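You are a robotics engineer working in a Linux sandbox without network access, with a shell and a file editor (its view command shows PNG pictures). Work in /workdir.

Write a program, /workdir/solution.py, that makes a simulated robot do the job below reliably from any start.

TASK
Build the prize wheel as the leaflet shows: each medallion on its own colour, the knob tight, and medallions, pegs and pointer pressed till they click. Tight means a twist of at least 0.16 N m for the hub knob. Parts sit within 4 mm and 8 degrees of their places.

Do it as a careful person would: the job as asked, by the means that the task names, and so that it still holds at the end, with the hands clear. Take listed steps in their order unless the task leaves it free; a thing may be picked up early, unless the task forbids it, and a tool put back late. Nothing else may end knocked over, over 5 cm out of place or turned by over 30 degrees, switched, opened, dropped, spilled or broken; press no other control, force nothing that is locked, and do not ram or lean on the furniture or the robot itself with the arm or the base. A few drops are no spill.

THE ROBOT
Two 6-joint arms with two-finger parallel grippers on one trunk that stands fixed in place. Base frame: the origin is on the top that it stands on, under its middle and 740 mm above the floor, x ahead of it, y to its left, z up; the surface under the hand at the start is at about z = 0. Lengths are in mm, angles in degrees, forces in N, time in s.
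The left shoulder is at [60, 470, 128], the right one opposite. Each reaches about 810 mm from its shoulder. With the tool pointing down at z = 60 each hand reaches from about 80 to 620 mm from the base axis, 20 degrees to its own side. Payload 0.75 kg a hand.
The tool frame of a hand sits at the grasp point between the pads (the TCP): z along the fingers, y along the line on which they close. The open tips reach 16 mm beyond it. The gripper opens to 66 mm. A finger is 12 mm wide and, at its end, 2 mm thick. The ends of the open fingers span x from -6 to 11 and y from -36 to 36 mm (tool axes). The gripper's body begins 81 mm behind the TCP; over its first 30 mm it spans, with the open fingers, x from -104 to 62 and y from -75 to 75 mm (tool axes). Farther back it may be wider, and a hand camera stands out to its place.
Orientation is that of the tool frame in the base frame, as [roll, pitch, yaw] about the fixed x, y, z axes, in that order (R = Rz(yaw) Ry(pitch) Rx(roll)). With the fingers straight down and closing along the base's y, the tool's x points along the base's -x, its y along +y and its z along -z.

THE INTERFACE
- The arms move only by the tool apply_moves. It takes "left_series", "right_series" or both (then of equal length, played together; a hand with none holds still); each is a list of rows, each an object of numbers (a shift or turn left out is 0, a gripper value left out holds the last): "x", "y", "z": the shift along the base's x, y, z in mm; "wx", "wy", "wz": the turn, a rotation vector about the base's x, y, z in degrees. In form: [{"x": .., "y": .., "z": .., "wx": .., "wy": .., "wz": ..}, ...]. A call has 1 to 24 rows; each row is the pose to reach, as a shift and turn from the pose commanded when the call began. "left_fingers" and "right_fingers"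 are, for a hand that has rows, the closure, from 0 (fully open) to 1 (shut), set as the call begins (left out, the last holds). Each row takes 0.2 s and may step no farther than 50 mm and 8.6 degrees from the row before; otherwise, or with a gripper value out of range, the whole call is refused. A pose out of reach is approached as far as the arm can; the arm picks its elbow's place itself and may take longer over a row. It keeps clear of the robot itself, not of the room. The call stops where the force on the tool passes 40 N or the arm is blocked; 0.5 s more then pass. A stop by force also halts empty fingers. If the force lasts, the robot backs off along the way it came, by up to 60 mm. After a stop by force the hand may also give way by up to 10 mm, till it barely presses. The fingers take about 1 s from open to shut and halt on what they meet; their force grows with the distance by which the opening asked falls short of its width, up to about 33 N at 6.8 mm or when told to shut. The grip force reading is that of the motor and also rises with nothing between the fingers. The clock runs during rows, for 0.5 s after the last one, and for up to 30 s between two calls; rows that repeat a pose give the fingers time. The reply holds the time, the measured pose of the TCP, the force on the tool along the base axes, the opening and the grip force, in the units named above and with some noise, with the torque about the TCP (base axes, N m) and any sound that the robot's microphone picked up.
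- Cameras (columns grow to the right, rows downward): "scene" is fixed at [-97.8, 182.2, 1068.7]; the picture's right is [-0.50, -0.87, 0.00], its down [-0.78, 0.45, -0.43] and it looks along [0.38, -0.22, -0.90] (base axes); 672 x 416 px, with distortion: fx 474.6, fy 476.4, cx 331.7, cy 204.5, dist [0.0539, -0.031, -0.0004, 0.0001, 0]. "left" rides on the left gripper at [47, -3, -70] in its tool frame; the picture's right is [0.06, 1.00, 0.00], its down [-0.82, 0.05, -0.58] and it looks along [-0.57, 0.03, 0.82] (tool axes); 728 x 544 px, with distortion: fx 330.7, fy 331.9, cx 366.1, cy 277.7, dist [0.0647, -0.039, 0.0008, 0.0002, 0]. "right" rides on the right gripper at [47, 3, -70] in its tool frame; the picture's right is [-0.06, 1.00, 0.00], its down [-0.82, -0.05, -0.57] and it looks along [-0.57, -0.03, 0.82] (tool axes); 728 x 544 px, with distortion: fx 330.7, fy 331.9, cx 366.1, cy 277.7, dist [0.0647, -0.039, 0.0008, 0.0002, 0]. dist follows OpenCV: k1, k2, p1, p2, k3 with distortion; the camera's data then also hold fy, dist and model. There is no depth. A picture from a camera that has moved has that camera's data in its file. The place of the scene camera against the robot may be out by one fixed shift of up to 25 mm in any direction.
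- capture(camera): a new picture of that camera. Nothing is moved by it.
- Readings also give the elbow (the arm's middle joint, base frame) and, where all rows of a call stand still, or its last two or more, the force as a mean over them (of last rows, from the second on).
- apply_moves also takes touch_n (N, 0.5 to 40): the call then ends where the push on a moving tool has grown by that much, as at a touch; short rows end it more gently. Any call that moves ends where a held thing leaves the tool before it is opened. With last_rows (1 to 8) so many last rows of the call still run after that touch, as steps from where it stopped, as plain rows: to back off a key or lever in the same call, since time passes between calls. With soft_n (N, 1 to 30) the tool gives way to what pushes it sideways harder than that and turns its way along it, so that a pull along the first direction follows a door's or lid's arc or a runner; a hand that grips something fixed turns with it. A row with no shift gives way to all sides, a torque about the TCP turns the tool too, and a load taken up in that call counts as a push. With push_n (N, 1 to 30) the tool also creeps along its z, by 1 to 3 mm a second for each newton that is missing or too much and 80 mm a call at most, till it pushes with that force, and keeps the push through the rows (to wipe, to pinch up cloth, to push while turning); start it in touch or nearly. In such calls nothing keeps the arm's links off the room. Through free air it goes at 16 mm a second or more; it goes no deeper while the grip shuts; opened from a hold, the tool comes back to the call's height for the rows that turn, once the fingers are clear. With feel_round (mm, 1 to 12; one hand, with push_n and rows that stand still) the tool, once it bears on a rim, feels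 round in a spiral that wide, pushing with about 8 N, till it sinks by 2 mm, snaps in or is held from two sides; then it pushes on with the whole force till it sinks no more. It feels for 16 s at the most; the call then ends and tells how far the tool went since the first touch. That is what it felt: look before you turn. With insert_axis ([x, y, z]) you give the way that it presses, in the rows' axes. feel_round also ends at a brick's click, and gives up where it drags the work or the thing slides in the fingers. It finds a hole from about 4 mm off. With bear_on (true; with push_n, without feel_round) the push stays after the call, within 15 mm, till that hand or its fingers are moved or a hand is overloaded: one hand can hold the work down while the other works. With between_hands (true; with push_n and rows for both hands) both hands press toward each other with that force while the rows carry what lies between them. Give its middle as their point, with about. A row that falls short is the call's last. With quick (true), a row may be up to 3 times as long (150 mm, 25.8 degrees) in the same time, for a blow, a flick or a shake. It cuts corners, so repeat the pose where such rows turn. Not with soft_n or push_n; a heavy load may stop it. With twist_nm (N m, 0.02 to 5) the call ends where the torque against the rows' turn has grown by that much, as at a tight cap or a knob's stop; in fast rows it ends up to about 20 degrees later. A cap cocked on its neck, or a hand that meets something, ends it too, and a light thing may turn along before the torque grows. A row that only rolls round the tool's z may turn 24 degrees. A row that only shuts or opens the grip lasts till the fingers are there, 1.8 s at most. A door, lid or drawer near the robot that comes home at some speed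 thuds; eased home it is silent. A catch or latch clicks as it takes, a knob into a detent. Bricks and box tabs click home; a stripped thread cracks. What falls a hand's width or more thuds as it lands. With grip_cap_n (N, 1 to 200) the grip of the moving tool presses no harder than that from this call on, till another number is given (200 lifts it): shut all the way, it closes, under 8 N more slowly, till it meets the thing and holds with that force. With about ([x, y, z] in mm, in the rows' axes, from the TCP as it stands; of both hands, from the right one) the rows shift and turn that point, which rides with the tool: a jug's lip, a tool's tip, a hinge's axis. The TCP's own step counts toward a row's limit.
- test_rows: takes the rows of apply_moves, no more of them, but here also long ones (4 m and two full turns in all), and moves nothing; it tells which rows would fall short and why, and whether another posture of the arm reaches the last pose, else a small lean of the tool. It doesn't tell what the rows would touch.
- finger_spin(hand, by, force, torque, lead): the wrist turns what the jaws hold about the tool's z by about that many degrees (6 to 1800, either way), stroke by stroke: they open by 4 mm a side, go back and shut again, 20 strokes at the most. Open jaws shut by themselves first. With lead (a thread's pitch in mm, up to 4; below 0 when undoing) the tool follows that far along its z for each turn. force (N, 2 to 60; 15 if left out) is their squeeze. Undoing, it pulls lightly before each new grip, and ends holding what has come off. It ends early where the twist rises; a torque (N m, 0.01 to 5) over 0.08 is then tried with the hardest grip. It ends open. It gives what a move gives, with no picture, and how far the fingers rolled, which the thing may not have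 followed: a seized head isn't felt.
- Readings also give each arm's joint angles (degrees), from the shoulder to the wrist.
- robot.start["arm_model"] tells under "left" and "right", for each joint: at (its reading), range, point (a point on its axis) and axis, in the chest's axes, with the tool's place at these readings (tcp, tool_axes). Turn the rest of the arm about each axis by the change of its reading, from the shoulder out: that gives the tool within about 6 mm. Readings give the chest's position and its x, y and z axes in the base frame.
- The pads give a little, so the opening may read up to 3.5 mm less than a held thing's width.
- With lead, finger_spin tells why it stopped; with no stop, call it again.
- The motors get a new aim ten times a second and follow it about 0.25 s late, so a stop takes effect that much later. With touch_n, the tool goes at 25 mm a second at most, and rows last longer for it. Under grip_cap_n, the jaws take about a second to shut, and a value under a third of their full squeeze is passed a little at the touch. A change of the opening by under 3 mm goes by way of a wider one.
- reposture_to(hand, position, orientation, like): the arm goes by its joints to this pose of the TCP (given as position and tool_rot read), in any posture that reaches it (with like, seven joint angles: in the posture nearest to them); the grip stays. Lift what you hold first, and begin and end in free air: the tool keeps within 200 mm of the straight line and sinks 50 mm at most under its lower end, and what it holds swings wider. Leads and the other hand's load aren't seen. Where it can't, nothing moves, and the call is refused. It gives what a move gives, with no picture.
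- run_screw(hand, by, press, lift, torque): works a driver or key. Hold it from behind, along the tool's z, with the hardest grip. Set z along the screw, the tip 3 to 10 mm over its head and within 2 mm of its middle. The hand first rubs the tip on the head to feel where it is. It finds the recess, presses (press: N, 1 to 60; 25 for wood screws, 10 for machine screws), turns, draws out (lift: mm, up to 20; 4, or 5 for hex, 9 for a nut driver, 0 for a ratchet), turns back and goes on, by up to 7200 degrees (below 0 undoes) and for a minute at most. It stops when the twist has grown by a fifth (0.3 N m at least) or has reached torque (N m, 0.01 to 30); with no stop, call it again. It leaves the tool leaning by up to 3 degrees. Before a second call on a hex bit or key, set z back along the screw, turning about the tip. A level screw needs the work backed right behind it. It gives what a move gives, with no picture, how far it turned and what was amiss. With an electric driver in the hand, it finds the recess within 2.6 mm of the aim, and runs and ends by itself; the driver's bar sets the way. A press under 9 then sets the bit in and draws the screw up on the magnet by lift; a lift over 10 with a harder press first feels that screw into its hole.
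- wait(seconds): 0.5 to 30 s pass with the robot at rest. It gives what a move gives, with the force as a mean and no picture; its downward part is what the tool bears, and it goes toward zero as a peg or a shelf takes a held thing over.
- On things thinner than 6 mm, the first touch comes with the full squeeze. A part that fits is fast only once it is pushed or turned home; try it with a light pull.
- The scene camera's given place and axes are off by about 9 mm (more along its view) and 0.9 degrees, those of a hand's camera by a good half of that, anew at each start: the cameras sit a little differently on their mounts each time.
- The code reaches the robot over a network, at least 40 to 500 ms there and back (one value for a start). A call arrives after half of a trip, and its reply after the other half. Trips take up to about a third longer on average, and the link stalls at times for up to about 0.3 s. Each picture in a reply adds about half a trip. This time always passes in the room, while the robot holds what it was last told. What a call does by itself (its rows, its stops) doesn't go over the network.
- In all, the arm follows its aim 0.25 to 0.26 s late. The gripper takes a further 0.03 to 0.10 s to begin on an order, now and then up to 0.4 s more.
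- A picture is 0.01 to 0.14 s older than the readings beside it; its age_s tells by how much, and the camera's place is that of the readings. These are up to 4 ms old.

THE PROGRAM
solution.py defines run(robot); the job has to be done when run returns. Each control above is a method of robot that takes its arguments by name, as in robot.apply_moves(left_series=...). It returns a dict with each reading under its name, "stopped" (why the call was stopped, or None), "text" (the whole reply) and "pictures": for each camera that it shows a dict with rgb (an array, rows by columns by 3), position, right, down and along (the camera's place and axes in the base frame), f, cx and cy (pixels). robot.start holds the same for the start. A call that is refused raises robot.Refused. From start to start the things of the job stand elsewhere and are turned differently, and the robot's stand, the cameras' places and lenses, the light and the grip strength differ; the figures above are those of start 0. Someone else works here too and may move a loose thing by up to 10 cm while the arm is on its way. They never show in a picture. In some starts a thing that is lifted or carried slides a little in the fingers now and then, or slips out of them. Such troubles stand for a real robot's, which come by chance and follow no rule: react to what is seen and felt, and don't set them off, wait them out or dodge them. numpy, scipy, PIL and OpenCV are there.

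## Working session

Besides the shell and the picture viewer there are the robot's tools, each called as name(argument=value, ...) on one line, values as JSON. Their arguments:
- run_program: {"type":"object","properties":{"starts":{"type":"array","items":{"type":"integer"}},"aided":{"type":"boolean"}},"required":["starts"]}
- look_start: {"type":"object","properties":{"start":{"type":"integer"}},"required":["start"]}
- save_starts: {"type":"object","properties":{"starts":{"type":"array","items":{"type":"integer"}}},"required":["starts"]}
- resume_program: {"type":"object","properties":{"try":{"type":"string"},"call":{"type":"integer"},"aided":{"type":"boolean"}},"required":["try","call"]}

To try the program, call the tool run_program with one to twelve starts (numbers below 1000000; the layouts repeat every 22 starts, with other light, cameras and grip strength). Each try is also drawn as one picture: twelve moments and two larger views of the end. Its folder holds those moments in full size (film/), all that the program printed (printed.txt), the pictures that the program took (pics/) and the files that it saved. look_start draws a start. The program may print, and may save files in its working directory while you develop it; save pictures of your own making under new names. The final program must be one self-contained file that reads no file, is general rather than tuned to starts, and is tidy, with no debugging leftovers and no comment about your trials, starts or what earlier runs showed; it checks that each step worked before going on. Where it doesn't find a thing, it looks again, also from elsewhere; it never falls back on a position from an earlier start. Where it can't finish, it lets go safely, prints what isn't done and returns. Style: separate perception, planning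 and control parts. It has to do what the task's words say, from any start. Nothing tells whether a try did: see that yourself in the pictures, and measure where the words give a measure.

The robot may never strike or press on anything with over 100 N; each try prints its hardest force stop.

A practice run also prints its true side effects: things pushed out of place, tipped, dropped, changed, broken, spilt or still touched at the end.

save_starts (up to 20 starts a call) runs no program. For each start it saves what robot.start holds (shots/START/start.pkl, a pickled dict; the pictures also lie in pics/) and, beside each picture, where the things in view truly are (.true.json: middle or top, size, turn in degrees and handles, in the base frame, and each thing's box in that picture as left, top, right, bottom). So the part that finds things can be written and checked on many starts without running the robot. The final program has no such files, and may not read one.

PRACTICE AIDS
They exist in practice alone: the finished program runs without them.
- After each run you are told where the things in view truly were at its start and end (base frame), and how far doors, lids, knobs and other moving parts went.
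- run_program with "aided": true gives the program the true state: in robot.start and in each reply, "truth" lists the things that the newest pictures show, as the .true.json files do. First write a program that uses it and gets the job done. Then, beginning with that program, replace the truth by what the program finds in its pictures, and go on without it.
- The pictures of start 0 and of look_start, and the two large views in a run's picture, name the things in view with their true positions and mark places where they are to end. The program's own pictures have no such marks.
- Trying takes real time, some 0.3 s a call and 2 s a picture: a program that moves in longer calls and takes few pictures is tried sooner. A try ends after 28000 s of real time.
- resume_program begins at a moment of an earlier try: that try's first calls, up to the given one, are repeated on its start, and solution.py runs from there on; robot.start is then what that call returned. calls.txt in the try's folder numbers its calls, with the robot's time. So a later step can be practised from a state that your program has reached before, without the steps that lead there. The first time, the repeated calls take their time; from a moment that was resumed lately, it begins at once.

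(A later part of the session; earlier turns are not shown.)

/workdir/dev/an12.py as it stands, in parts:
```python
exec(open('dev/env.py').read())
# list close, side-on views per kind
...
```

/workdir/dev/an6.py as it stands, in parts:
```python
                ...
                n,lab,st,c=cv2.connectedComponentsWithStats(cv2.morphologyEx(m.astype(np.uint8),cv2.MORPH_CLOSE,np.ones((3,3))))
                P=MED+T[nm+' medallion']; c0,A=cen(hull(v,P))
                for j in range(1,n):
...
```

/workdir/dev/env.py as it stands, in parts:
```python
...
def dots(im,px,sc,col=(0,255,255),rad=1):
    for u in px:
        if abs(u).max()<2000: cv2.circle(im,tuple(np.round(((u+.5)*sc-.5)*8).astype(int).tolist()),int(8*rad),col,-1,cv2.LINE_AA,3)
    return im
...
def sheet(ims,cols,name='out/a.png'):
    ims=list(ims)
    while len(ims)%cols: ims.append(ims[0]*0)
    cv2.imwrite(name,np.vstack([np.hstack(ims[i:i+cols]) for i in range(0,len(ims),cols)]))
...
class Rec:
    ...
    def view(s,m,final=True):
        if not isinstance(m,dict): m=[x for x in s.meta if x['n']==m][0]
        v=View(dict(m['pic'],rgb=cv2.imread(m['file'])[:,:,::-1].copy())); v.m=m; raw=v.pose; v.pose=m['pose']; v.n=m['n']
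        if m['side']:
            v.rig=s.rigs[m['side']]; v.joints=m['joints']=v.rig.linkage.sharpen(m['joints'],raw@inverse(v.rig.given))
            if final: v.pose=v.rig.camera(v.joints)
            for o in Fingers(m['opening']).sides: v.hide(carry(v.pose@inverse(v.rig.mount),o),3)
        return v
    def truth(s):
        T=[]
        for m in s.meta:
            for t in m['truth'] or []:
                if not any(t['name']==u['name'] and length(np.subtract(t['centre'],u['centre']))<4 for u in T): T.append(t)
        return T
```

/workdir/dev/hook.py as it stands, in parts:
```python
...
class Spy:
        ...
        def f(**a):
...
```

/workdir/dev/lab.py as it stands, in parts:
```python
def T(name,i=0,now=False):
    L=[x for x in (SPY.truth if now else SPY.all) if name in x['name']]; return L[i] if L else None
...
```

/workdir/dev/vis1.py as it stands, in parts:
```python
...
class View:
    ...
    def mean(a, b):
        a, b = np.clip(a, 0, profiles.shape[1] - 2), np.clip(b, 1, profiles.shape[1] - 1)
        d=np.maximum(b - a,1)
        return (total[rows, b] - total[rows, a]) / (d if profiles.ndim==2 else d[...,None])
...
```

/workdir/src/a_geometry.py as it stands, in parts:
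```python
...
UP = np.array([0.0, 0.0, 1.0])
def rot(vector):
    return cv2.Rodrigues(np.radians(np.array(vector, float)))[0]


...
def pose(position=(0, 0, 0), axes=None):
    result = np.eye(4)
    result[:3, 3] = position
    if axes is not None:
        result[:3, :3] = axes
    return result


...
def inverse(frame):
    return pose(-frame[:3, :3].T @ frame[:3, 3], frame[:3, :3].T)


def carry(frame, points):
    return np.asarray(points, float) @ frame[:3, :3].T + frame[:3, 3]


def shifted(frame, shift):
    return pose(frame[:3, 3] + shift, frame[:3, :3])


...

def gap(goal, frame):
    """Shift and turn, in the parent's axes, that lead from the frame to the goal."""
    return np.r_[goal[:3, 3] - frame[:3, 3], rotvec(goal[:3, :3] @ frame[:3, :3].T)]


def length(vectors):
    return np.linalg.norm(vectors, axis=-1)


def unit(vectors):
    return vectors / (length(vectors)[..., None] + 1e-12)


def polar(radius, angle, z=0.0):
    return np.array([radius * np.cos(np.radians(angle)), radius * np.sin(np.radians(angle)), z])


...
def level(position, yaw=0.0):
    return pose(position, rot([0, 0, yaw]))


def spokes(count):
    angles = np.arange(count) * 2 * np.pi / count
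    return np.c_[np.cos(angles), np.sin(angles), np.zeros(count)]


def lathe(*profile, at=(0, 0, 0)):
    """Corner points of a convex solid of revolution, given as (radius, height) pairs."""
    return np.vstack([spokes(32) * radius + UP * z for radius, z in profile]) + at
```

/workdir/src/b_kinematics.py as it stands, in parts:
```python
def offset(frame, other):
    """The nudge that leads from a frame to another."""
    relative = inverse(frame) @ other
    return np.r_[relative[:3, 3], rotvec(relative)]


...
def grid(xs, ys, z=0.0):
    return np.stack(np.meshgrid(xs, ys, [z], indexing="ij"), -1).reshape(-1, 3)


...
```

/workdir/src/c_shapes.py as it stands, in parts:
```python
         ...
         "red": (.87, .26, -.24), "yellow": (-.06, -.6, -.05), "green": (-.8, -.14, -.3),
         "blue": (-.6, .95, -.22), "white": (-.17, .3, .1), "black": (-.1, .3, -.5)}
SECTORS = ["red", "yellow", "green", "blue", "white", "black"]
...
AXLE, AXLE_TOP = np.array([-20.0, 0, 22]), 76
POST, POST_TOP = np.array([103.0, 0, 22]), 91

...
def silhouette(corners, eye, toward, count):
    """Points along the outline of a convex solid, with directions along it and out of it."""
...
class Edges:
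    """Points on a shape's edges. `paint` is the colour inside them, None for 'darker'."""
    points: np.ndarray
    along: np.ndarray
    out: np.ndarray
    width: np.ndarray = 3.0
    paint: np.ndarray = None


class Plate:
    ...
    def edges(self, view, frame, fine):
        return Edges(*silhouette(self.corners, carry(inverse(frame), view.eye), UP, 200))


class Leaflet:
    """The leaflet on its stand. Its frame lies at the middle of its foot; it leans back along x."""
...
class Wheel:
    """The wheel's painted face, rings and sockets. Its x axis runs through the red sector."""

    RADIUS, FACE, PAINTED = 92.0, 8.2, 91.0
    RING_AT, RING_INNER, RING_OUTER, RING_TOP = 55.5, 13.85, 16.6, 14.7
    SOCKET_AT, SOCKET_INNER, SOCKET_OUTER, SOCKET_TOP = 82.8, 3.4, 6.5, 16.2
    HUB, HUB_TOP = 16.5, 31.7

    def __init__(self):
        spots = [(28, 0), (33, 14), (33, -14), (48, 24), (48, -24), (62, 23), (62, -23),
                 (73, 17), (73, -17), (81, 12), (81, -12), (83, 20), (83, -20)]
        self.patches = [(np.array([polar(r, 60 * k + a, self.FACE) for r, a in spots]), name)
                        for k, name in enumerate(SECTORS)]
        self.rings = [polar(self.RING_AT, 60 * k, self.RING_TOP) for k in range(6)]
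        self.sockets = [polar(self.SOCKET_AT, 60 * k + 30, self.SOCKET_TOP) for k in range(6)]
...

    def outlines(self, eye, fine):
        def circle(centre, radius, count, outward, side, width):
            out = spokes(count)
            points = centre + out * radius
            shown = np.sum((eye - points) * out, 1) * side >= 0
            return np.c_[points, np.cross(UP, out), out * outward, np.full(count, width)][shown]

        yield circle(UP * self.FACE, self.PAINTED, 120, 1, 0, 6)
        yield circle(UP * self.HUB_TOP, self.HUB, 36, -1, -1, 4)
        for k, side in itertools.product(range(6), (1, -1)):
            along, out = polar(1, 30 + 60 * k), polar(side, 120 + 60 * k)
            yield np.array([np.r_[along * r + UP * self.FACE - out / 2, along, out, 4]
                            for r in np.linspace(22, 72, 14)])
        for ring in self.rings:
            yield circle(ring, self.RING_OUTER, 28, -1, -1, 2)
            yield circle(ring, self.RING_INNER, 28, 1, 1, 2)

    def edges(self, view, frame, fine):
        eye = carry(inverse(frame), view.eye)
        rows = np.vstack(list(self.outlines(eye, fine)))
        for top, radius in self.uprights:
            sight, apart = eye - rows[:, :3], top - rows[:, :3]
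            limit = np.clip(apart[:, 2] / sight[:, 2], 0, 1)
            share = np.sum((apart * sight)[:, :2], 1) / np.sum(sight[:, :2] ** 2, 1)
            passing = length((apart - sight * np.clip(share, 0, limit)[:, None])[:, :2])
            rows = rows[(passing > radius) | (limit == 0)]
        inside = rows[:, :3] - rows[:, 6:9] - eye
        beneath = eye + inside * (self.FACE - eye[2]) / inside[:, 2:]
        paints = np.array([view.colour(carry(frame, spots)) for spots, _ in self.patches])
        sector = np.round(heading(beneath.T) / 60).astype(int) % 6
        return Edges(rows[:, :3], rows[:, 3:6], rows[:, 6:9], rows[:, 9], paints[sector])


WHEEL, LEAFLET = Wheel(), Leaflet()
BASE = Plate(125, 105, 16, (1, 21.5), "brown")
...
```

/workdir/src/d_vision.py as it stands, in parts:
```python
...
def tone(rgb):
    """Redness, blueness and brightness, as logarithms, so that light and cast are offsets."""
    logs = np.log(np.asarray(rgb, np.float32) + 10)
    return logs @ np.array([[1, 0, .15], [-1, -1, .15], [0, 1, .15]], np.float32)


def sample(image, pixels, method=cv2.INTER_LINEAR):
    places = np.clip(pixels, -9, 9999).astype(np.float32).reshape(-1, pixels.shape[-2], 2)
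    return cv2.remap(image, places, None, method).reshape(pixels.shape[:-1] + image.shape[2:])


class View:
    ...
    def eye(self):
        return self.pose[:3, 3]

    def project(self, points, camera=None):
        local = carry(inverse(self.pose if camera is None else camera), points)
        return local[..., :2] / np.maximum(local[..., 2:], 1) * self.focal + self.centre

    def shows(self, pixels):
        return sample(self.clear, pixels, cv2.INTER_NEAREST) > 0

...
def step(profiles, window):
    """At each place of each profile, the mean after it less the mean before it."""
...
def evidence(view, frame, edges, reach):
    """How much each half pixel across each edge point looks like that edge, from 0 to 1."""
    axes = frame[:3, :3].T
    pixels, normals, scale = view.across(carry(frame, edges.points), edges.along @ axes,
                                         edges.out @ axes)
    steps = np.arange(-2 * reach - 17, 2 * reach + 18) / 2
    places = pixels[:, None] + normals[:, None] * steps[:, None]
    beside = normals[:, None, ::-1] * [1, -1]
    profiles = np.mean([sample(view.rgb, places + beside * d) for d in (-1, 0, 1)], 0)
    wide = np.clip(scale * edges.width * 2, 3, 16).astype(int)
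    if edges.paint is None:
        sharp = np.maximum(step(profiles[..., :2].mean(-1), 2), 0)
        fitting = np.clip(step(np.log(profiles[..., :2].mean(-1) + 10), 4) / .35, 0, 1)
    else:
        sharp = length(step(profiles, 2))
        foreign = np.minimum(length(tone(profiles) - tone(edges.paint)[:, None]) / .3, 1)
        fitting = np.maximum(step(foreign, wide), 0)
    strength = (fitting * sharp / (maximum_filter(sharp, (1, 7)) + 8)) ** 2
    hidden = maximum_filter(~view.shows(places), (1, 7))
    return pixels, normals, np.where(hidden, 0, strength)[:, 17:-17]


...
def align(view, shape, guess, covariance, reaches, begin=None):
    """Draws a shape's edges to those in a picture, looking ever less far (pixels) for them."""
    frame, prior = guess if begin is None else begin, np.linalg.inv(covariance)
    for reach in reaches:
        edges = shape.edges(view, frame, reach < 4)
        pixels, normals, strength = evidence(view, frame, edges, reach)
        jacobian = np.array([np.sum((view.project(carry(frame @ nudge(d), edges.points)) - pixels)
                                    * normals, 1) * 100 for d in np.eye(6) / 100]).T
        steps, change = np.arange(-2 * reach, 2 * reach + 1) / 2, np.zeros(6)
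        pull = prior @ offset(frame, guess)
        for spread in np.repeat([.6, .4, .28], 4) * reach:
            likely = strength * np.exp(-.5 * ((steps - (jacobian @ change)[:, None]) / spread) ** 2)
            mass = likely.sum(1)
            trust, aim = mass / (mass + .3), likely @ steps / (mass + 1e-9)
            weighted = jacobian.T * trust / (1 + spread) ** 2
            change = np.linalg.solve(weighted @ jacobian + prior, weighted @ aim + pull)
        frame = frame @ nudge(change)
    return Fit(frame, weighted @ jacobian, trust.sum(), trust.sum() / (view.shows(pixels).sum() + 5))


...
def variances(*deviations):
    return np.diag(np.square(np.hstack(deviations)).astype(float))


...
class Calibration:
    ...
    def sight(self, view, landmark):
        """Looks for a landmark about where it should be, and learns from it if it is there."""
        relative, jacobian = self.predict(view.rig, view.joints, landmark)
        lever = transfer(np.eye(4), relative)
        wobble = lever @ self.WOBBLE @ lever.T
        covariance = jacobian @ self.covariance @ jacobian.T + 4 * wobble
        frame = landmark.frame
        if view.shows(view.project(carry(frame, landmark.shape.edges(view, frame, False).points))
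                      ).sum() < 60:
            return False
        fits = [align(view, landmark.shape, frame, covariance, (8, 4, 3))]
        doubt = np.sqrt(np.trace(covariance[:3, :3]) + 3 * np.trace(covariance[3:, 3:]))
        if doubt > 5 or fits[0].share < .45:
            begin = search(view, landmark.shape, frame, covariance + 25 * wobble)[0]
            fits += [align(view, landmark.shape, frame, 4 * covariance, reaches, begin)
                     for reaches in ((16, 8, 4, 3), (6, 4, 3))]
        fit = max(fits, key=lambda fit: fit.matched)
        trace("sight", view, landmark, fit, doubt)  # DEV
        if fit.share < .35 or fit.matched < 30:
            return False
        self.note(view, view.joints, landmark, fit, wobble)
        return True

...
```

```bash
cd /workdir; python3 - <<'E'
s=open('src/c_shapes.py').read()
s=s.replace('''"blue": (-.6, .95, -.22), "white": (-.17, .3, .1), "black": (-.1, .3, -.5)}''','''"blue": (-.6, .95, -.22), "white": (-.17, .3, .1), "black": (-.1, .3, -.5)}''')
s=s.replace("np.array([103.0, 0, 22]), 91","np.array([102.0, 0, 22]), 91")
s=s.replace('''    """Points on a shape's edges. `paint` is the colour inside them, None for 'darker'."""''','''    """Points on a shape's edges. Inside lies `paint`: colours, "darker", or None for any change."""''')
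s=s.replace("return Edges(*silhouette(self.corners, carry(inverse(frame), view.eye), UP, 200))","outline = silhouette(self.corners, carry(inverse(frame), view.eye), UP, 200)\n        return Edges(*outline, paint=\"darker\")")
s=s.replace('''WHEEL, LEAFLET = Wheel(), Leaflet()''','''class Kind:
    """A sort of small part: convex solids, each with its colour, that stand on the origin."""

    def __init__(self, name, count, *solids):
        self.name, self.count, self.solids = name, count, solids
        self.corners = np.vstack([corners for corners, _ in solids])
        self.radius, _, self.height = np.vstack([corners for corners, _ in solids[:2]]).max(0)
        self.radius = solids[0][0][:, 0].max()

    def outlines(self, eye, spacing):
        """For each solid, the edge points that lie on the outline of the whole."""
        cones = [silhouette(corners, eye, unit(corners.mean(0) - eye),
                            int(2 * length(np.ptp(corners, axis=0)) / spacing) + 6)
                 for corners, _ in self.solids]
        for cone in cones:
            rows = np.array(cone)
            for other in cones:
                if other is not cone:
                    rows = rows[:, np.max((rows[0] - eye) @ other[2].T, 1) > .05]
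            yield rows

    def edges(self, view, frame, fine):
        return Edges(*np.hstack(list(self.outlines(carry(inverse(frame), view.eye), 1))))


def flat(outline, height):
    return np.array([(x, y * side, z) for x, y in outline for side in (1, -1) for z in (0, height)])


BEARING = Kind("bearing", 1, (lathe((27, 0), (27, 12)), "white"))
KNOB = Kind("knob", 1, (lathe((16, 0), (16, 14), (12, 18)), "brass"))
MEDALLIONS = [Kind(name + " medallion", 1, (lathe((13.3, 6), (13.3, 19), (11, 21)), name),
                   (lathe((13.3, 0), (13.3, 6)), "brass")) for name in SECTORS]
PEG = Kind("peg", 6, (lathe((6, 8), (6, 26), (4, 30)), "brass"),
           (lathe((2.2, 0), (3, 1), (3, 8)), "brass"))
SPACER = Kind("spacer", 1, (lathe((8, 0), (9, 1), (9, 57), (8, 58)), "black"))
POINTER = Kind("pointer", 1, (lathe((10, 0), (10, 16), (7, 19)), "brass"),
               (flat([(9, 5), (26, 5)], 3), "red"), (flat([(26, 12), (50, 0)], 3), "red"))
KINDS = [BEARING, KNOB, *MEDALLIONS, PEG, SPACER, POINTER]

WHEEL, LEAFLET = Wheel(), Leaflet()''')
open('src/c_shapes.py','w').write(s)
s=open('src/d_vision.py').read()
s=s.replace('''    if edges.paint is None:
        sharp = np.maximum''','''    if edges.paint is None:
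        sharp = 200 * length(step(tone(profiles), 2))
        fitting = np.minimum(length(step(tone(profiles), 4)) / .2, 1)
    elif isinstance(edges.paint, str):
        sharp = np.maximum''')
open('src/d_vision.py','w').write(s)
E
cat >> dev/env.py <<'E'
def kind_of(t):
    n=t['name']
    for k in KINDS:
        if n.endswith(k.name): return k
def frame_of(t,flip=False):
    k=kind_of(t); c=np.array(t['centre'],float)
    if k is POINTER: return level(c+polar(20,t['yaw'])-UP*9.5,t['yaw']+180)
    A=np.eye(3)
    if t['tilt']>45: A=rot([0,0,t['yaw']+90+180*flip])@rot([0,t['tilt'],0])
    return pose(c,A)@pose(-UP*k.height/2)
def crop(v,c,half,sc,*sets):
    u=v.project(np.array([c]))[0].round().astype(int); M=np.float32([[sc,0,(half-u[0]+.5)*sc-.5],[0,sc,(half-u[1]+.5)*sc-.5]])
    im=cv2.warpAffine(v.rgb[:,:,::-1],M,(int(2*half*sc),)*2,flags=cv2.INTER_CUBIC); im=np.uint8(255*(im/255.)**.75)
    for P,col in zip(sets,((255,255,0),(255,0,255),(0,255,0))): dots(im,v.project(P)-u+half,sc,col,.8)
    return im[::-1,::-1].copy()
def label(im,s,y=12): cv2.putText(im,s,(3,y),0,.4,(0,255,255),1); return im
_R={}
def rec(n):
    if n not in _R: _R[n]=Rec(glob.glob('runs/%s*'%n)[0] if '_' not in n else 'runs/'+n)
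    return _R[n]
E
sed -i "/print('pics',len(F)/d" dev/env.py
cat > dev/an13.py <<'E'
exec(open('dev/env.py').read())
ims=[]
for name,specs in (('bearing','011:68 011:76'),('peg','017:453 019:503 022:672 023:727'),('knob','012:158 016:393'),('medallion','017:380 017:383 017:373'),('spacer','024:537 024:547'),('pointer','024:529 024:533')):
    for sp in specs.split():
        d,n=sp.split(':'); v=rec(d).view(int(n)); t=min([t for t in v.m['truth'] if name in t['name']],key=lambda t:length(t['centre']-v.eye)); k=kind_of(t); f=frame_of(t)
        fits=[align(v,k,frame_of(t,fl),variances(3,3,3,1,1,3),(16,8,4,3,2)) for fl in (0,1)]; fit=max(fits,key=lambda f:f.matched)
        c=carry(fit.frame,UP*k.height/2); dist=length(c-v.eye); half=int(max(k.radius,k.height/2)*1.3*331/dist)+2
        im=cv2.resize(crop(v,c,half,300/2/half,carry(fit.frame,k.edges(v,fit.frame,1).points[::2])),(300,300))
        ims.append(label(im,sp+' %.2f'%fit.share)); print(name,sp,offset(f,fit.frame),'along ray %.1f'%(unit(c-v.eye)@(c-carry(f,UP*k.height/2))),t['size'])
sheet(ims,5)
E
python3 dev/an13.py
```

```text
bearing 011:68 [-2.1  -1.45 -0.63 -0.02  0.64  0.48] along ray -0.6 [54.0, 54.0, 12.0]
bearing 011:76 [-1.91 -1.66 -0.82 -0.19  0.79  1.04] along ray -0.9 [54.0, 54.0, 12.0]
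peg 017:453 [-0.74 -1.48 -1.6   0.06  0.15  0.07] along ray 0.3 [12.0, 12.0, 30.0]
peg 019:503 [-0.85  0.34 -2.58 -0.16 -0.11  0.04] along ray 1.2 [12.0, 12.0, 30.0]
peg 022:672 [   1.65    0.07   29.34 -179.86    0.1     0.  ] along ray 1.1 [12.0, 12.0, 30.0]
peg 023:727 [ 11.5    1.3   26.94 168.32   0.58 -61.17] along ray 0.4 [12.0, 12.0, 30.0]
knob 012:158 [-2.09  1.16  0.12 -0.1   0.13  0.28] along ray 0.1 [32.0, 32.0, 18.0]
knob 016:393 [-1.35 -0.15 -0.12  0.01  0.03  0.06] along ray -0.3 [32.0, 32.0, 18.0]
medallion 017:380 [ 3.54  3.09 -4.16 -0.3   0.03 -0.26] along ray 6.3 [27.0, 27.0, 21.0]
medallion 017:383 [ 4.2   3.39 -4.47  0.02  0.23  0.14] along ray 7.0 [27.0, 27.0, 21.0]
medallion 017:373 [ 1.48  1.69 -4.43  0.05 -0.21  0.08] along ray 4.9 [27.0, 27.0, 21.0]
spacer 024:537 [-1.98 -2.76 -0.24  0.34  0.5   0.56] along ray 0.6 [18.0, 18.0, 58.0]
spacer 024:547 [-1.74 -2.97 -0.32  0.48  0.55  0.1 ] along ray 1.0 [18.0, 18.0, 58.0]
pointer 024:529 [ 2.11  2.    1.21 -1.03 -0.92 -0.42] along ray -3.0 [60.0, 24.0, 19.0]
pointer 024:533 [ 2.57 -0.87 -0.5   0.4  -0.42  0.61] along ray -0.3 [60.0, 24.0, 19.0]
```

View /workdir/out/a.png

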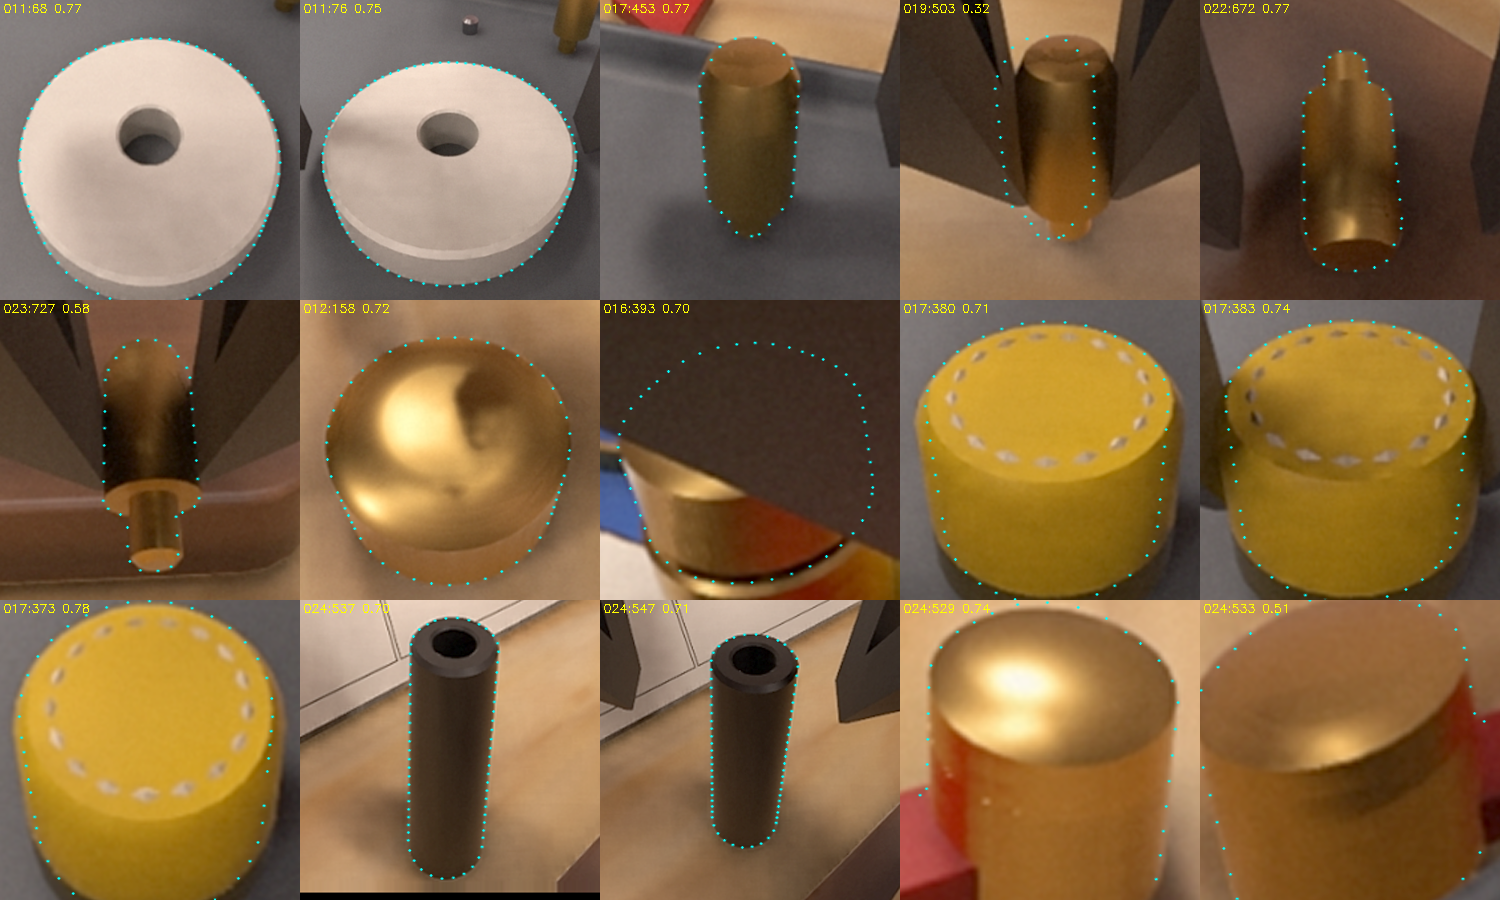

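```bash
cd /workdir; python3 - <<'E'
s=open('src/c_shapes.py').read()
a=s.index('class Kind:'); b=s.index('WHEEL, LEAFLET =')
s=s[:a]+'''class Kind:
    """A sort of small part: convex solids, each with its colour, that stand on the origin.

    Creases are circles that show on it: radius, height, and slope of the normal there."""

    def __init__(self, name, count, solids, creases=()):
        self.name, self.count, self.solids, self.creases = name, count, solids, creases
        self.corners = np.vstack([corners for corners, _ in solids])
        self.radius, _, self.height = solids[0][0].max(0)

    def outlines(self, eye, spacing):
        """For each solid, the edge points that lie on the outline of the whole."""
        cones = [silhouette(corners, eye, unit(corners.mean(0) - eye),
                            int(2 * length(np.ptp(corners, axis=0)) / spacing) + 6)
                 for corners, _ in self.solids]
        for cone in cones:
            rows = np.array(cone)
            for other in cones:
                if other is not cone:
                    rows = rows[:, np.max((rows[0] - eye) @ other[2].T, 1) > .05]
            yield rows

    def edges(self, view, frame):
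        eye = carry(inverse(frame), view.eye)
        rows = list(self.outlines(eye, 1))
        for radius, z, slope in self.creases:
            out = spokes(int(6 * radius))
            points, (aside, upward, _) = out * radius + UP * z, polar(1, slope)
            shown = np.sum(unit(eye - points) * (out * aside + UP * upward), 1) > .25
            rows.append(np.array([points, np.cross(UP, out), out])[:, shown])
        return Edges(*np.hstack(rows))


def flat(outline, height):
    return np.array([(x, y * side, z) for x, y in outline for side in (1, -1) for z in (0, height)])


BEARING = Kind("bearing", 1, [(lathe((26, 0), (27, 1), (27, 11), (26, 12)), "white")],
               [(6.7, 12, 90)])
KNOB = Kind("knob", 1, [(lathe((16, 0), (16, 14), (12, 18)), "brass")])
MEDALLIONS = [Kind(name + " medallion", 1, [(lathe((13, 0), (13.3, 1), (13.3, 19.5), (12, 21)), name)],
                   [(13.3, 4, 0), (12, 21, 45)]) for name in SECTORS]
PEG = Kind("peg", 6, [(lathe((6, 8), (6, 27), (4.5, 30)), "brass"),
                      (lathe((2.2, 0), (3, 1), (3, 8)), "brass")], [(4.5, 30, 30)])
SPACER = Kind("spacer", 1, [(lathe((8, 0), (9, 1), (9, 57), (8, 58)), "black")], [(4.5, 58, 90)])
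POINTER = Kind("pointer", 1, [(lathe((10, 0), (10, 17), (6, 19)), "brass"),
                              (flat([(9, 5), (26, 5)], 3), "red"),
                              (flat([(26, 12), (50, 0)], 3), "red")], [(10, 17, 0)])
KINDS = [BEARING, KNOB, *MEDALLIONS, PEG, SPACER, POINTER]

'''+s[b:]
s=s.replace(', frame, fine)',', frame)').replace('(eye, fine)','(eye)').replace('self, eye, fine','self, eye')
open('src/c_shapes.py','w').write(s)
s=open('src/d_vision.py').read()
s=s.replace('frame, reach < 4)','frame)').replace('edges(view, frame, False)','edges(view, frame)')
open('src/d_vision.py','w').write(s)
E
cat > dev/an13.py <<'E'
exec(open('dev/env.py').read())
ims=[]
for name,specs in eval(sys.argv[1]):
    for sp in specs.split():
        d,n=sp.split(':'); v=rec(d).view(int(n)); t=min([t for t in v.m['truth'] if name in t['name']],key=lambda t:length(t['centre']-v.eye)); k=kind_of(t); f=frame_of(t); v.clear[:]=1
        def cov(f): ray=f[:3,:3].T@unit(t['centre']-v.eye); C=variances(3,3,3,.5,.5,3); C[:3,:3]-=8.99*np.outer(ray,ray); return C
        fits=[align(v,k,frame_of(t,fl),cov(frame_of(t,fl)),(6,4,3,2),shifted(frame_of(t,fl),v.pose[:3,:3]@s)) for fl in range(1+(t['tilt']>45)) for s in grid((-2,0,2),(-2,0,2))]; fit=max(fits,key=lambda f:f.matched)
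        c=carry(fit.frame,UP*k.height/2); dist=length(c-v.eye); half=int(np.hypot(k.radius,k.height/2)*1.2*331/dist)+2
        im=cv2.resize(crop(v,c,half,370/2/half,carry(fit.frame,k.edges(v,fit.frame).points[::2])),(370,370))
        free=align(v,k,fit.frame,variances(3,3,3,.5,.5,3),(3,2,2))
        ims.append(label(im,sp+' %.2f'%fit.share)); print(name,sp,'along ray %.1f'%(unit(c-v.eye)@(carry(free.frame,UP*k.height/2)-t['centre'])))
sheet(ims,4)
E
python3 dev/an13.py "(('peg','017:453 019:503 023:727 027:675'),('medallion','017:380 017:373 019:521 016:442'),('knob','012:158 016:462'),('pointer','024:529 024:596'))"
```

```text
peg 017:453 along ray 1.0
peg 019:503 along ray 0.4
peg 023:727 along ray 0.8
peg 027:675 along ray 1.8
medallion 017:380 along ray 0.4
medallion 017:373 along ray 1.3
medallion 019:521 along ray 1.4
medallion 016:442 along ray -0.1
knob 012:158 along ray 0.1
knob 016:462 along ray -0.0
pointer 024:529 along ray 8.3
pointer 024:596 along ray 12.4
```

View /workdir/out/a.png

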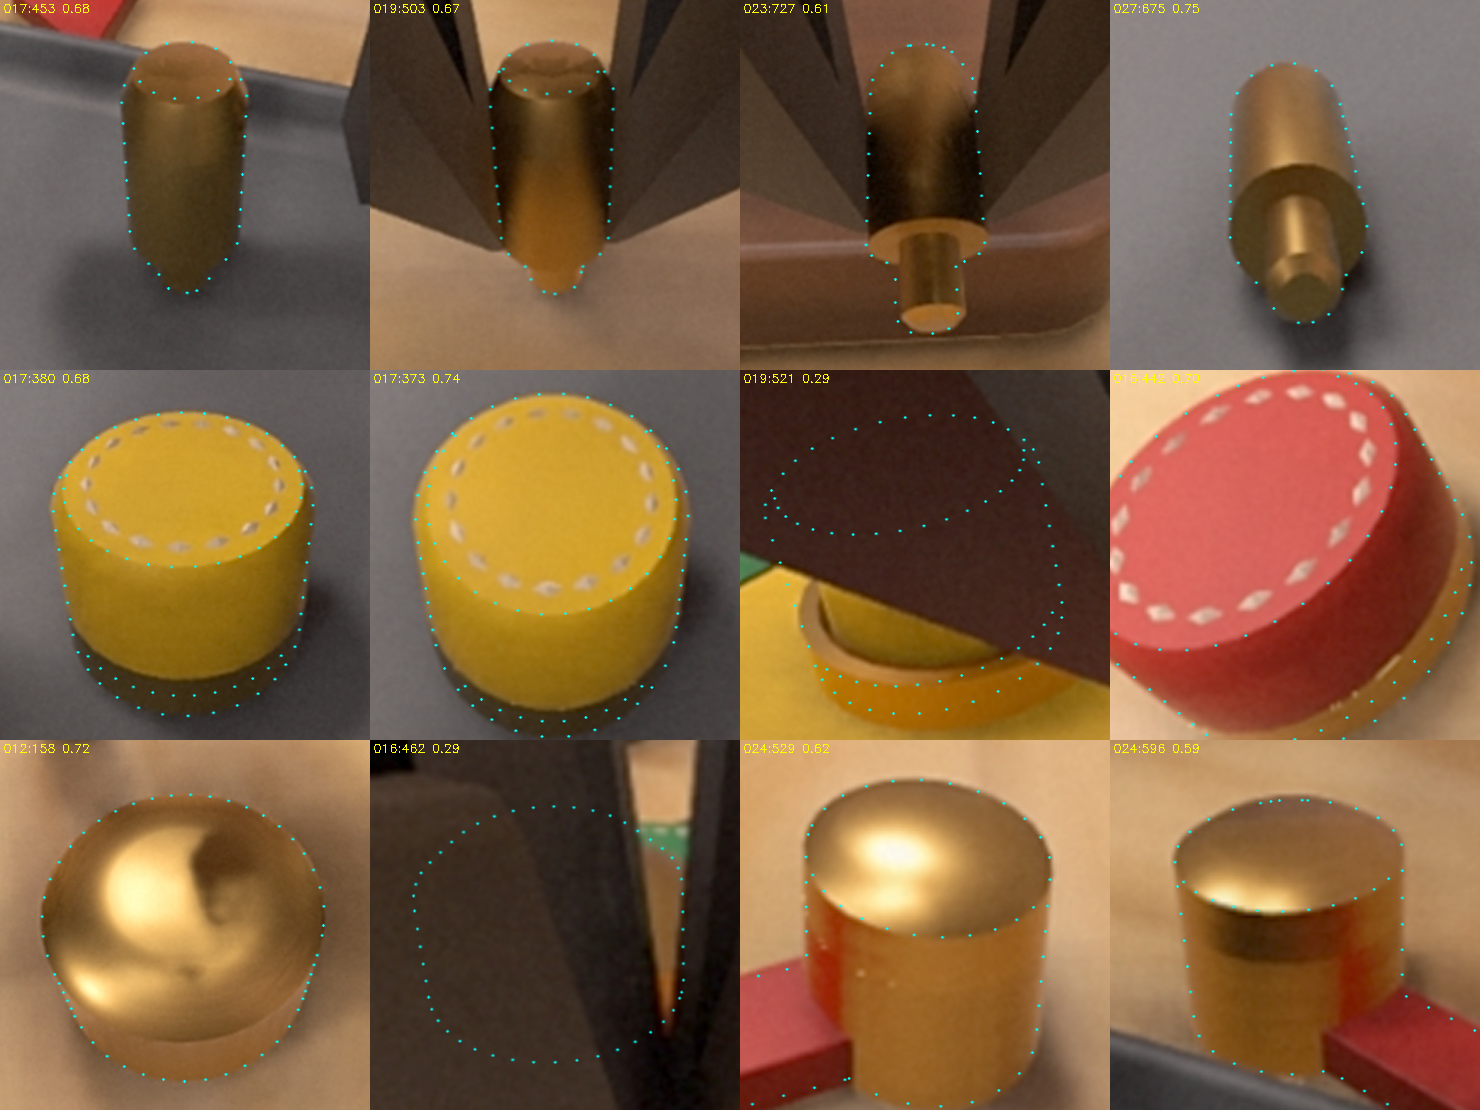

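```bash
cd /workdir; cat > dev/an14.py <<'E'
exec(open('dev/env.py').read())
M={'peg':(lambda p:Kind('peg',6,[(lathe((p[0],p[1]),(p[0],p[2]),(p[3],30)),''),(lathe((p[4],0),(p[5],1.2),(p[5],p[1])),'')],[(p[3],30,30)]),[6,8,27,4.5,2.2,3],'017:453 017:445 017:456 019:500 019:503 022:672 022:664 017:461 019:491 016:442'),
'medallion':(lambda p:Kind('m',1,[(lathe((p[0],p[1]),(p[0],p[2]),(p[3],21)),''),(lathe((p[4],0),(p[5],1.2),(p[5],p[1])),'')],[(p[0],p[1],0),(p[3],21,45)]),[13,7,19.5,12,12.8,13.4],'017:380 017:373 017:383 016:442 016:373 016:383 017:399'),
'knob':(lambda p:Kind('m',1,[(lathe((p[0],0),(p[1],1),(p[1],p[2]),(p[3],16),(7,18)),'')],[(p[1],p[2],0)]),[15.5,16,12,13],'012:152 012:158 012:161 012:180 012:186 012:189 012:173'),
'pointer':(lambda p:Kind('m',1,[(lathe((p[0],0),(p[0],p[1]),(5,19)),''),(flat([(9,p[2]),(p[3],p[2])],p[4]),''),(flat([(p[3],p[5]),(p[6],0)],p[4]),'')],[(p[0],p[1],0)]),[10,17,5,26,4,12,50],'024:523 024:526 024:529 024:533 024:586 026:615 026:621'),
'spacer':(lambda p:Kind('m',1,[(lathe((p[0],0),(p[1],1),(p[1],57),(p[0],58)),'')],[(p[2],58,90)]),[8,9,4.5],'024:537 024:541 024:547 024:550 024:556'),
'bearing':(lambda p:Kind('m',1,[(lathe((p[0],0),(p[1],1),(p[1],11),(p[0],12)),'')],[(p[2],12,90)]),[26,27,6.7],'011:68 011:76 011:79')}
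for name,(make,p,specs) in M.items():
    p=np.array(p,float); data=[]
    for sp in specs.split():
        d,n=sp.split(':'); v=rec(d).view(int(n)); t=min([t for t in v.m['truth'] if name in t['name']],key=lambda t:length(t['centre']-v.eye)); k=make(p); v.clear[:]=1
        def cov(f): ray=f[:3,:3].T@unit(t['centre']-v.eye); C=variances(3,3,3,.5,.5,3); C[:3,:3]-=8.99*np.outer(ray,ray); return C
        fit,fl=max([(align(v,k,frame_of(t,fl),cov(frame_of(t,fl)),(6,4,3,2),shifted(frame_of(t,fl),v.pose[:3,:3]@s)),fl) for fl in range(1+(t['tilt']>45)) for s in grid((-2,0,2),(-2,0,2))],key=lambda f:f[0].matched)
        data.append([v,frame_of(t,fl),cov(frame_of(t,fl)),fit.frame])
    def score(p): k=make(p); return np.mean([align(v,k,g,C,(1,1),b).share for v,g,C,b in data])
    best=score(p); b0=best
    for st in (.6,.3,.3,.15,.15,.07):
        for i in range(len(p)):
            for sg in (1,-1):
                q=p.copy(); q[i]+=sg*st; s=score(q)
                if s>best: best,p=s,q; break
        for x in data: x[3]=align(x[0],make(p),x[1],x[2],(2,1),x[3]).frame
    k=make(p)
    print(name,p,'%.2f->%.2f'%(b0,best),np.array([unit(b[:3,3]-v.eye)@(align(v,k,b,variances(4,4,4,.5,.5,3),(3,2,2)).frame-g)[:3,3] for v,g,C,b in data]).round(1))
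E
time python3 dev/an14.py
```

```text
peg [ 5.93  8.98 26.62  4.87  1.3   2.63] 0.53->0.60 [0.6 1.8 0.  0.3 0.  0.3 0.  1.  2.  0.6]
medallion [13.07  6.85 19.88 12.15 12.72 13.4 ] 0.65->0.67 [ 0.   0.5  0.1  0.1  0.2 -0.2 -2.1]
knob [16.25 16.6  12.   13.83] 0.42->0.51 [ 0.8  0.2 -0.1 -1.4 -1.5 -1.4  1.6]
pointer [10.   16.7   4.85 26.3   4.3  11.85 50.3 ] 0.62->0.63 [ 1.2 -0.2 -1.1  0.3  0.   0.2  0.1]
spacer [8.45 8.85 4.43] 0.61->0.64 [ 0.1  0.5  0.2 -0.  -0. ]
bearing [27.12 27.52  6.55] 0.35->0.65 [0.6 0.2 0.2]
real	0m34.834s
user	0m34.980s
sys	0m0.096s
```

```bash
cd /workdir; cat > dev/an15.py <<'E'
exec(open('dev/env.py').read())
names='FACE PAINTED RING_AT RING_INNER RING_OUTER RING_TOP SOCKET_AT SOCKET_INNER SOCKET_OUTER SOCKET_TOP HUB HUB_TOP'.split()
for n,x in zip(names,(8,90,55,13.75,16.5,14.5,82,3.4,6.5,16,17,32)): setattr(Wheel,n,x)
W=Wheel(); ims=[]
for sp in '011:111 012:194 017:439 019:513 024:511'.split():
    d,n=sp.split(':'); v=rec(d).view(int(n)); t=[t for t in v.m['truth'] if 'prize' in t['name']][0]; f=level(np.array(t['centre'])-UP*16,t['yaw'])
    fit=align(v,W,f,variances(3,3,3,1,1,2),(16,8,4,3,2)); print(sp,gap(fit.frame,f),fit.share,fit.matched)
    F=fit.frame; P=carry(F,W.edges(v,F).points); S=np.vstack([carry(F,s+spokes(16)*r-UP*z) for s in W.sockets for r,z in ((W.SOCKET_INNER,0),(W.SOCKET_OUTER,0),(W.SOCKET_OUTER,8))])
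    s=[s for s in W.sockets if v.shows(v.project(carry(F,[s])))[0]]; s=carry(F,min(s,key=lambda s:length(carry(F,s)-v.eye)))
    ims+=[label(crop(v,s,37,4,P,S),sp)]
    s=[s for s in W.rings if v.shows(v.project(carry(F,[s])))[0]]; s=carry(F,min(s,key=lambda s:length(carry(F,s)-v.eye)))
    ims+=[label(crop(v,s,74,2,P,S),sp),crop(v,carry(F,UP*30),74,2,P)]
sheet(ims[0::3]+ims[1::3]+ims[2::3],5)
E
python3 dev/an15.py
```

```text
011:111 [ 1.54 -0.55  1.75 -0.11  0.11 -0.09] 0.4268088898034161 146.3954492025717
012:194 [-1.52  0.09  1.47  0.16 -0.   -0.66] 0.3793087214880794 120.24086471172117
017:439 [ 0.48 -1.54 -0.2  -0.15 -0.15  0.03] 0.18432971225897074 20.644927773004724
019:513 [-0.51 -1.16  1.4   0.59 -0.24 -0.4 ] 0.30844436647337437 41.33154510743216
024:511 [-0.44 -0.22  1.4   0.45  0.18 -0.69] 0.3716527169461643 113.72573138552627
```

View /workdir/out/a.png

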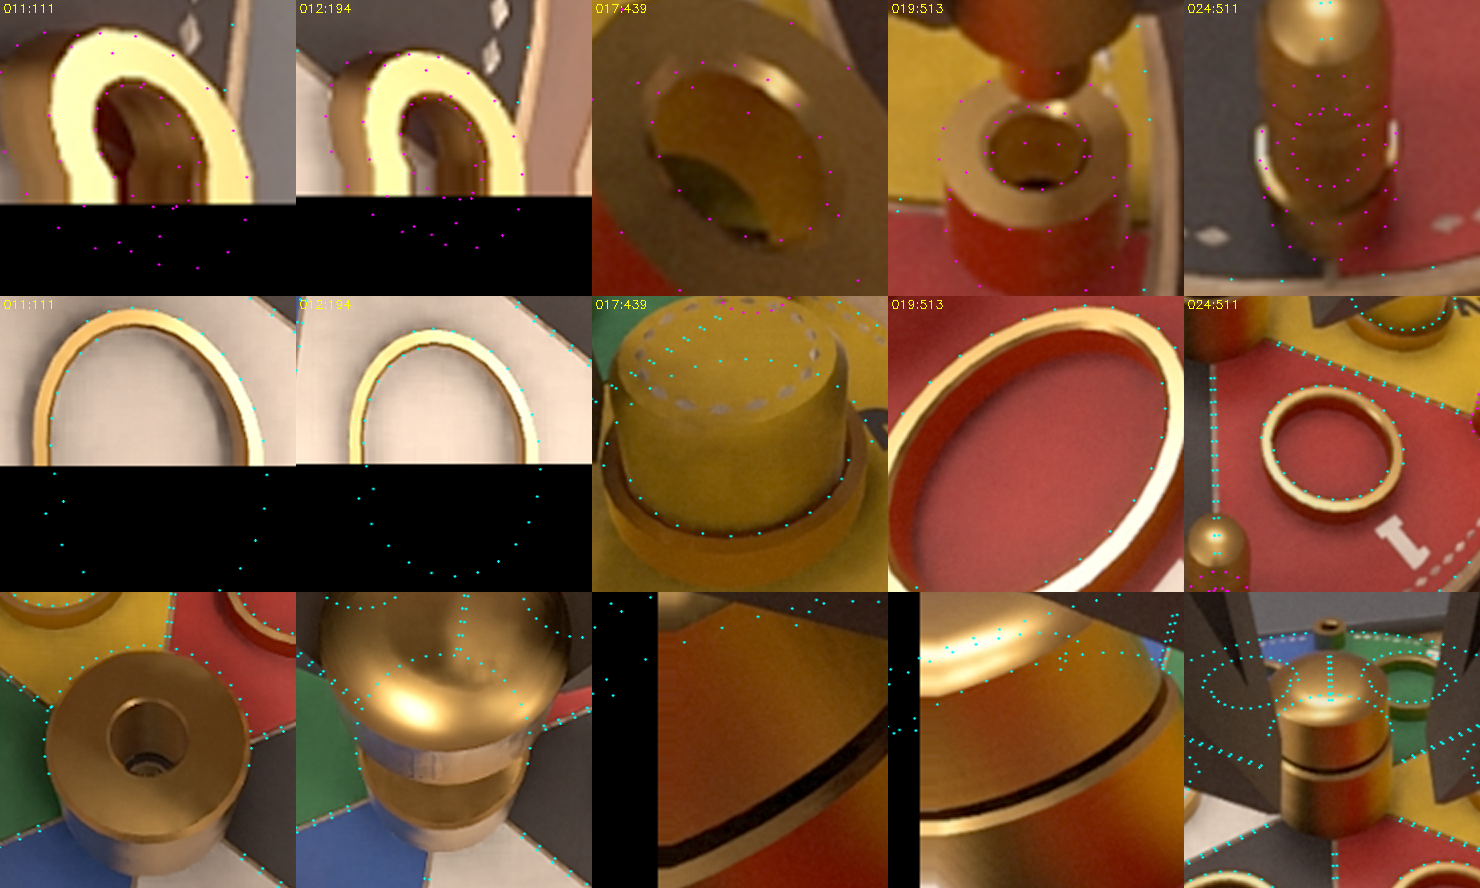

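```bash
cd /workdir; python3 - <<'E'
s=open('src/c_shapes.py').read()
a=s.index('BEARING = Kind'); b=s.index('KINDS = [')
s=s[:a]+'''BEARING = Kind("bearing", 1, [(lathe((26.5, 0), (27.2, 1), (27.2, 11), (26.5, 12)), "white")],
               [(6.6, 12, 90)])
KNOB = Kind("knob", 1, [(lathe((15.6, 0), (16.2, 1), (16.2, 12), (13.5, 16), (7, 18)), "brass")],
            [(16.2, 12, 0)])
MEDALLIONS = [Kind(name + " medallion", 1, [(lathe((13.05, 6.9), (13.05, 19.9), (12.1, 21)), name),
                                            (lathe((12.7, 0), (13.4, 1.2), (13.4, 6.9)), "brass")],
                   [(13.05, 6.9, 0), (12.1, 21, 45)]) for name in SECTORS]
PEG = Kind("peg", 6, [(lathe((5.95, 8.7), (5.95, 26.7), (4.8, 30)), "brass"),
                      (lathe((1.6, 0), (2.7, 1.2), (2.7, 8.7)), "brass")], [(4.8, 30, 30)])
SPACER = Kind("spacer", 1, [(lathe((8.4, 0), (8.9, 1), (8.9, 57), (8.4, 58)), "black")],
              [(4.4, 58, 90)])
POINTER = Kind("pointer", 1, [(lathe((10, 0), (10, 16.7), (5, 19)), "brass"),
                              (flat([(9, 4.9), (26.3, 4.9)], 4.2), "red"),
                              (flat([(26.3, 11.9), (50.2, 0)], 4.2), "red")], [(10, 16.7, 0)])
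'''+s[b:]
s=s.replace("92.0, 8.2, 91.0","92.0, 8.0, 90.0").replace("55.5, 13.85, 16.6, 14.7","55.0, 13.75, 16.5, 14.5").replace("82.8, 3.4, 6.5, 16.2","82.0, 3.7, 7.0, 16.0").replace("16.5, 31.7","17.0, 32.0")
open('src/c_shapes.py','w').write(s)
E
cat >> dev/env.py <<'E'
SURV='005_start5 005_start21 006_start1 006_start2 006_start6 006_start9 006_start10 006_start12 006_start17 006_start19'.split()
E
cat > dev/col3.py <<'E'
exec(open('dev/env.py').read())
S={}; ims=[]
for d in SURV:
    r=rec(d); T=r.truth(); tr=[t for t in T if t['name']=='fittings tray']; sh=(r.marks['tray'][:3,3]-tr[0]['centre'])*[1,1,0]; nv=0
    for m in r.meta:
        if m['side']!='right': continue
        v=r.view(m); nv+=1
        for t in T:
            k=kind_of(t)
            if not k or t['tilt']>45 and 0: continue
            f=shifted(frame_of(t),sh); c=carry(f,UP*k.height/2)
            if length(c-v.eye)>350 or not v.shows(v.project(carry(f,k.corners))).all(): continue
            fit=align(v,k,f,variances(2,2,1,.5,.5,3),(6,4,3,2))
            if fit.share<.5: continue
            for rows,(cs,col) in zip(k.outlines(carry(inverse(fit.frame),v.eye),2),k.solids):
                if not rows.shape[1] or (len(k.solids)==2 and cs is k.solids[1][0]): continue
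                P=rows[0]*.55+cs.mean(0)*.45; S.setdefault((col,k.name.split()[-1]),[]).append(tone(sample(v.rgb,v.project(carry(fit.frame,P))))-v.wood)
                P=rows[0]*1.6-cs.mean(0)*.6; S.setdefault(('bg','tray' if t['foot_top_z'][0]>1 else 'wood'),[]).append(tone(sample(v.rgb,v.project(carry(fit.frame,P))))-v.wood)
    print(d,nv,sh,len([t for t in T if kind_of(t)]),v.wood)
for k in sorted(S): X=np.vstack(S[k]); print(k,len(S[k]),*np.percentile(X,(10,50,90),0).T)
E
time python3 dev/col3.py
```

```text
Traceback (most recent call last):
  File "/workdir/dev/col3.py", line 4, in <module>
    r=rec(d); T=r.truth(); tr=[t for t in T if t['name']=='fittings tray']; sh=(r.marks['tray'][:3,3]-tr[0]['centre'])*[1,1,0]; nv=0
                                                                                                      ~~^^^
IndexError: list index out of range

real	0m0.543s
user	0m0.470s
sys	0m0.060s
```

```bash
cd /workdir; sed -i "s/sh=(r.marks\['tray'\]\[:3,3\]-tr\[0\]\['centre'\])\*\[1,1,0\]/sh=(r.marks['tray'][:3,3]-tr[0]['centre'])*[1,1,0] if tr else np.zeros(3)/" dev/col3.py; time python3 dev/col3.py
```

```text
005_start5 30 [0. 0. 0.] 14 [ 0.13 -0.31  2.42]
005_start21 30 [0. 0. 0.] 16 [ 0.24 -0.36  2.28]
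006_start1 32 [0. 0. 0.] 14 [ 0.22 -0.36  2.35]
006_start2 31 [0. 0. 0.] 14 [ 0.22 -0.35  2.3 ]
006_start6 32 [0. 0. 0.] 14 [ 0.3  -0.42  2.34]
006_start9 32 [0. 0. 0.] 14 [ 0.11 -0.27  2.36]
006_start10 32 [0. 0. 0.] 14 [ 0.15 -0.34  2.41]
006_start12 33 [0. 0. 0.] 14 [ 0.21 -0.38  2.36]
006_start17 32 [0. 0. 0.] 14 [ 0.14 -0.31  2.42]
006_start19 33 [0. 0. 0.] 14 [ 0.16 -0.32  2.4 ]
('bg', 'tray') 352 [-0.24 -0.2  -0.12] [0.31 0.37 0.4 ] [-0.32 -0.19 -0.09]
('bg', 'wood') 328 [-0.09 -0.    0.07] [-0.09  0.01  0.12] [-0.13 -0.01  0.06]
('black', 'medallion') 51 [-0.14 -0.09 -0.03] [0.25 0.29 0.33] [-0.5  -0.41 -0.28]
('black', 'spacer') 44 [-0.16 -0.08  0.08] [0.01 0.29 0.36] [-0.72 -0.58 -0.37]
('blue', 'medallion') 49 [-0.61 -0.52 -0.4 ] [0.79 0.88 0.95] [-0.24 -0.17 -0.1 ]
('brass', 'knob') 34 [-0.15  0.09  0.18] [-0.36 -0.29  0.02] [-0.3  -0.19  0.1 ]
('brass', 'peg') 234 [-0.08  0.1   0.27] [-0.66 -0.3  -0.01] [-0.55 -0.3   0.02]
('brass', 'pointer') 3 [-0.07  0.16  0.29] [-0.71 -0.38 -0.07] [-0.33 -0.26  0.03]
('green', 'medallion') 50 [-0.88 -0.79 -0.55] [-0.15 -0.1  -0.03] [-0.28 -0.23 -0.14]
('red', 'medallion') 66 [0.73 0.9  1.02] [0.17 0.22 0.27] [-0.33 -0.24 -0.16]
('red', 'pointer') 6 [0.69 0.93 1.12] [0.17 0.25 0.28] [-0.42 -0.27 -0.18]
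('white', 'bearing') 42 [-0.29 -0.18 -0.13] [0.29 0.32 0.36] [0.09 0.15 0.2 ]
('white', 'medallion') 53 [-0.21 -0.17 -0.12] [0.27 0.3  0.33] [0.09 0.15 0.21]
('yellow', 'medallion') 48 [-0.15 -0.08  0.03] [-0.94 -0.5  -0.25] [-0.12 -0.02  0.03]
real	0m30.659s
user	0m30.989s
sys	0m0.522s
```

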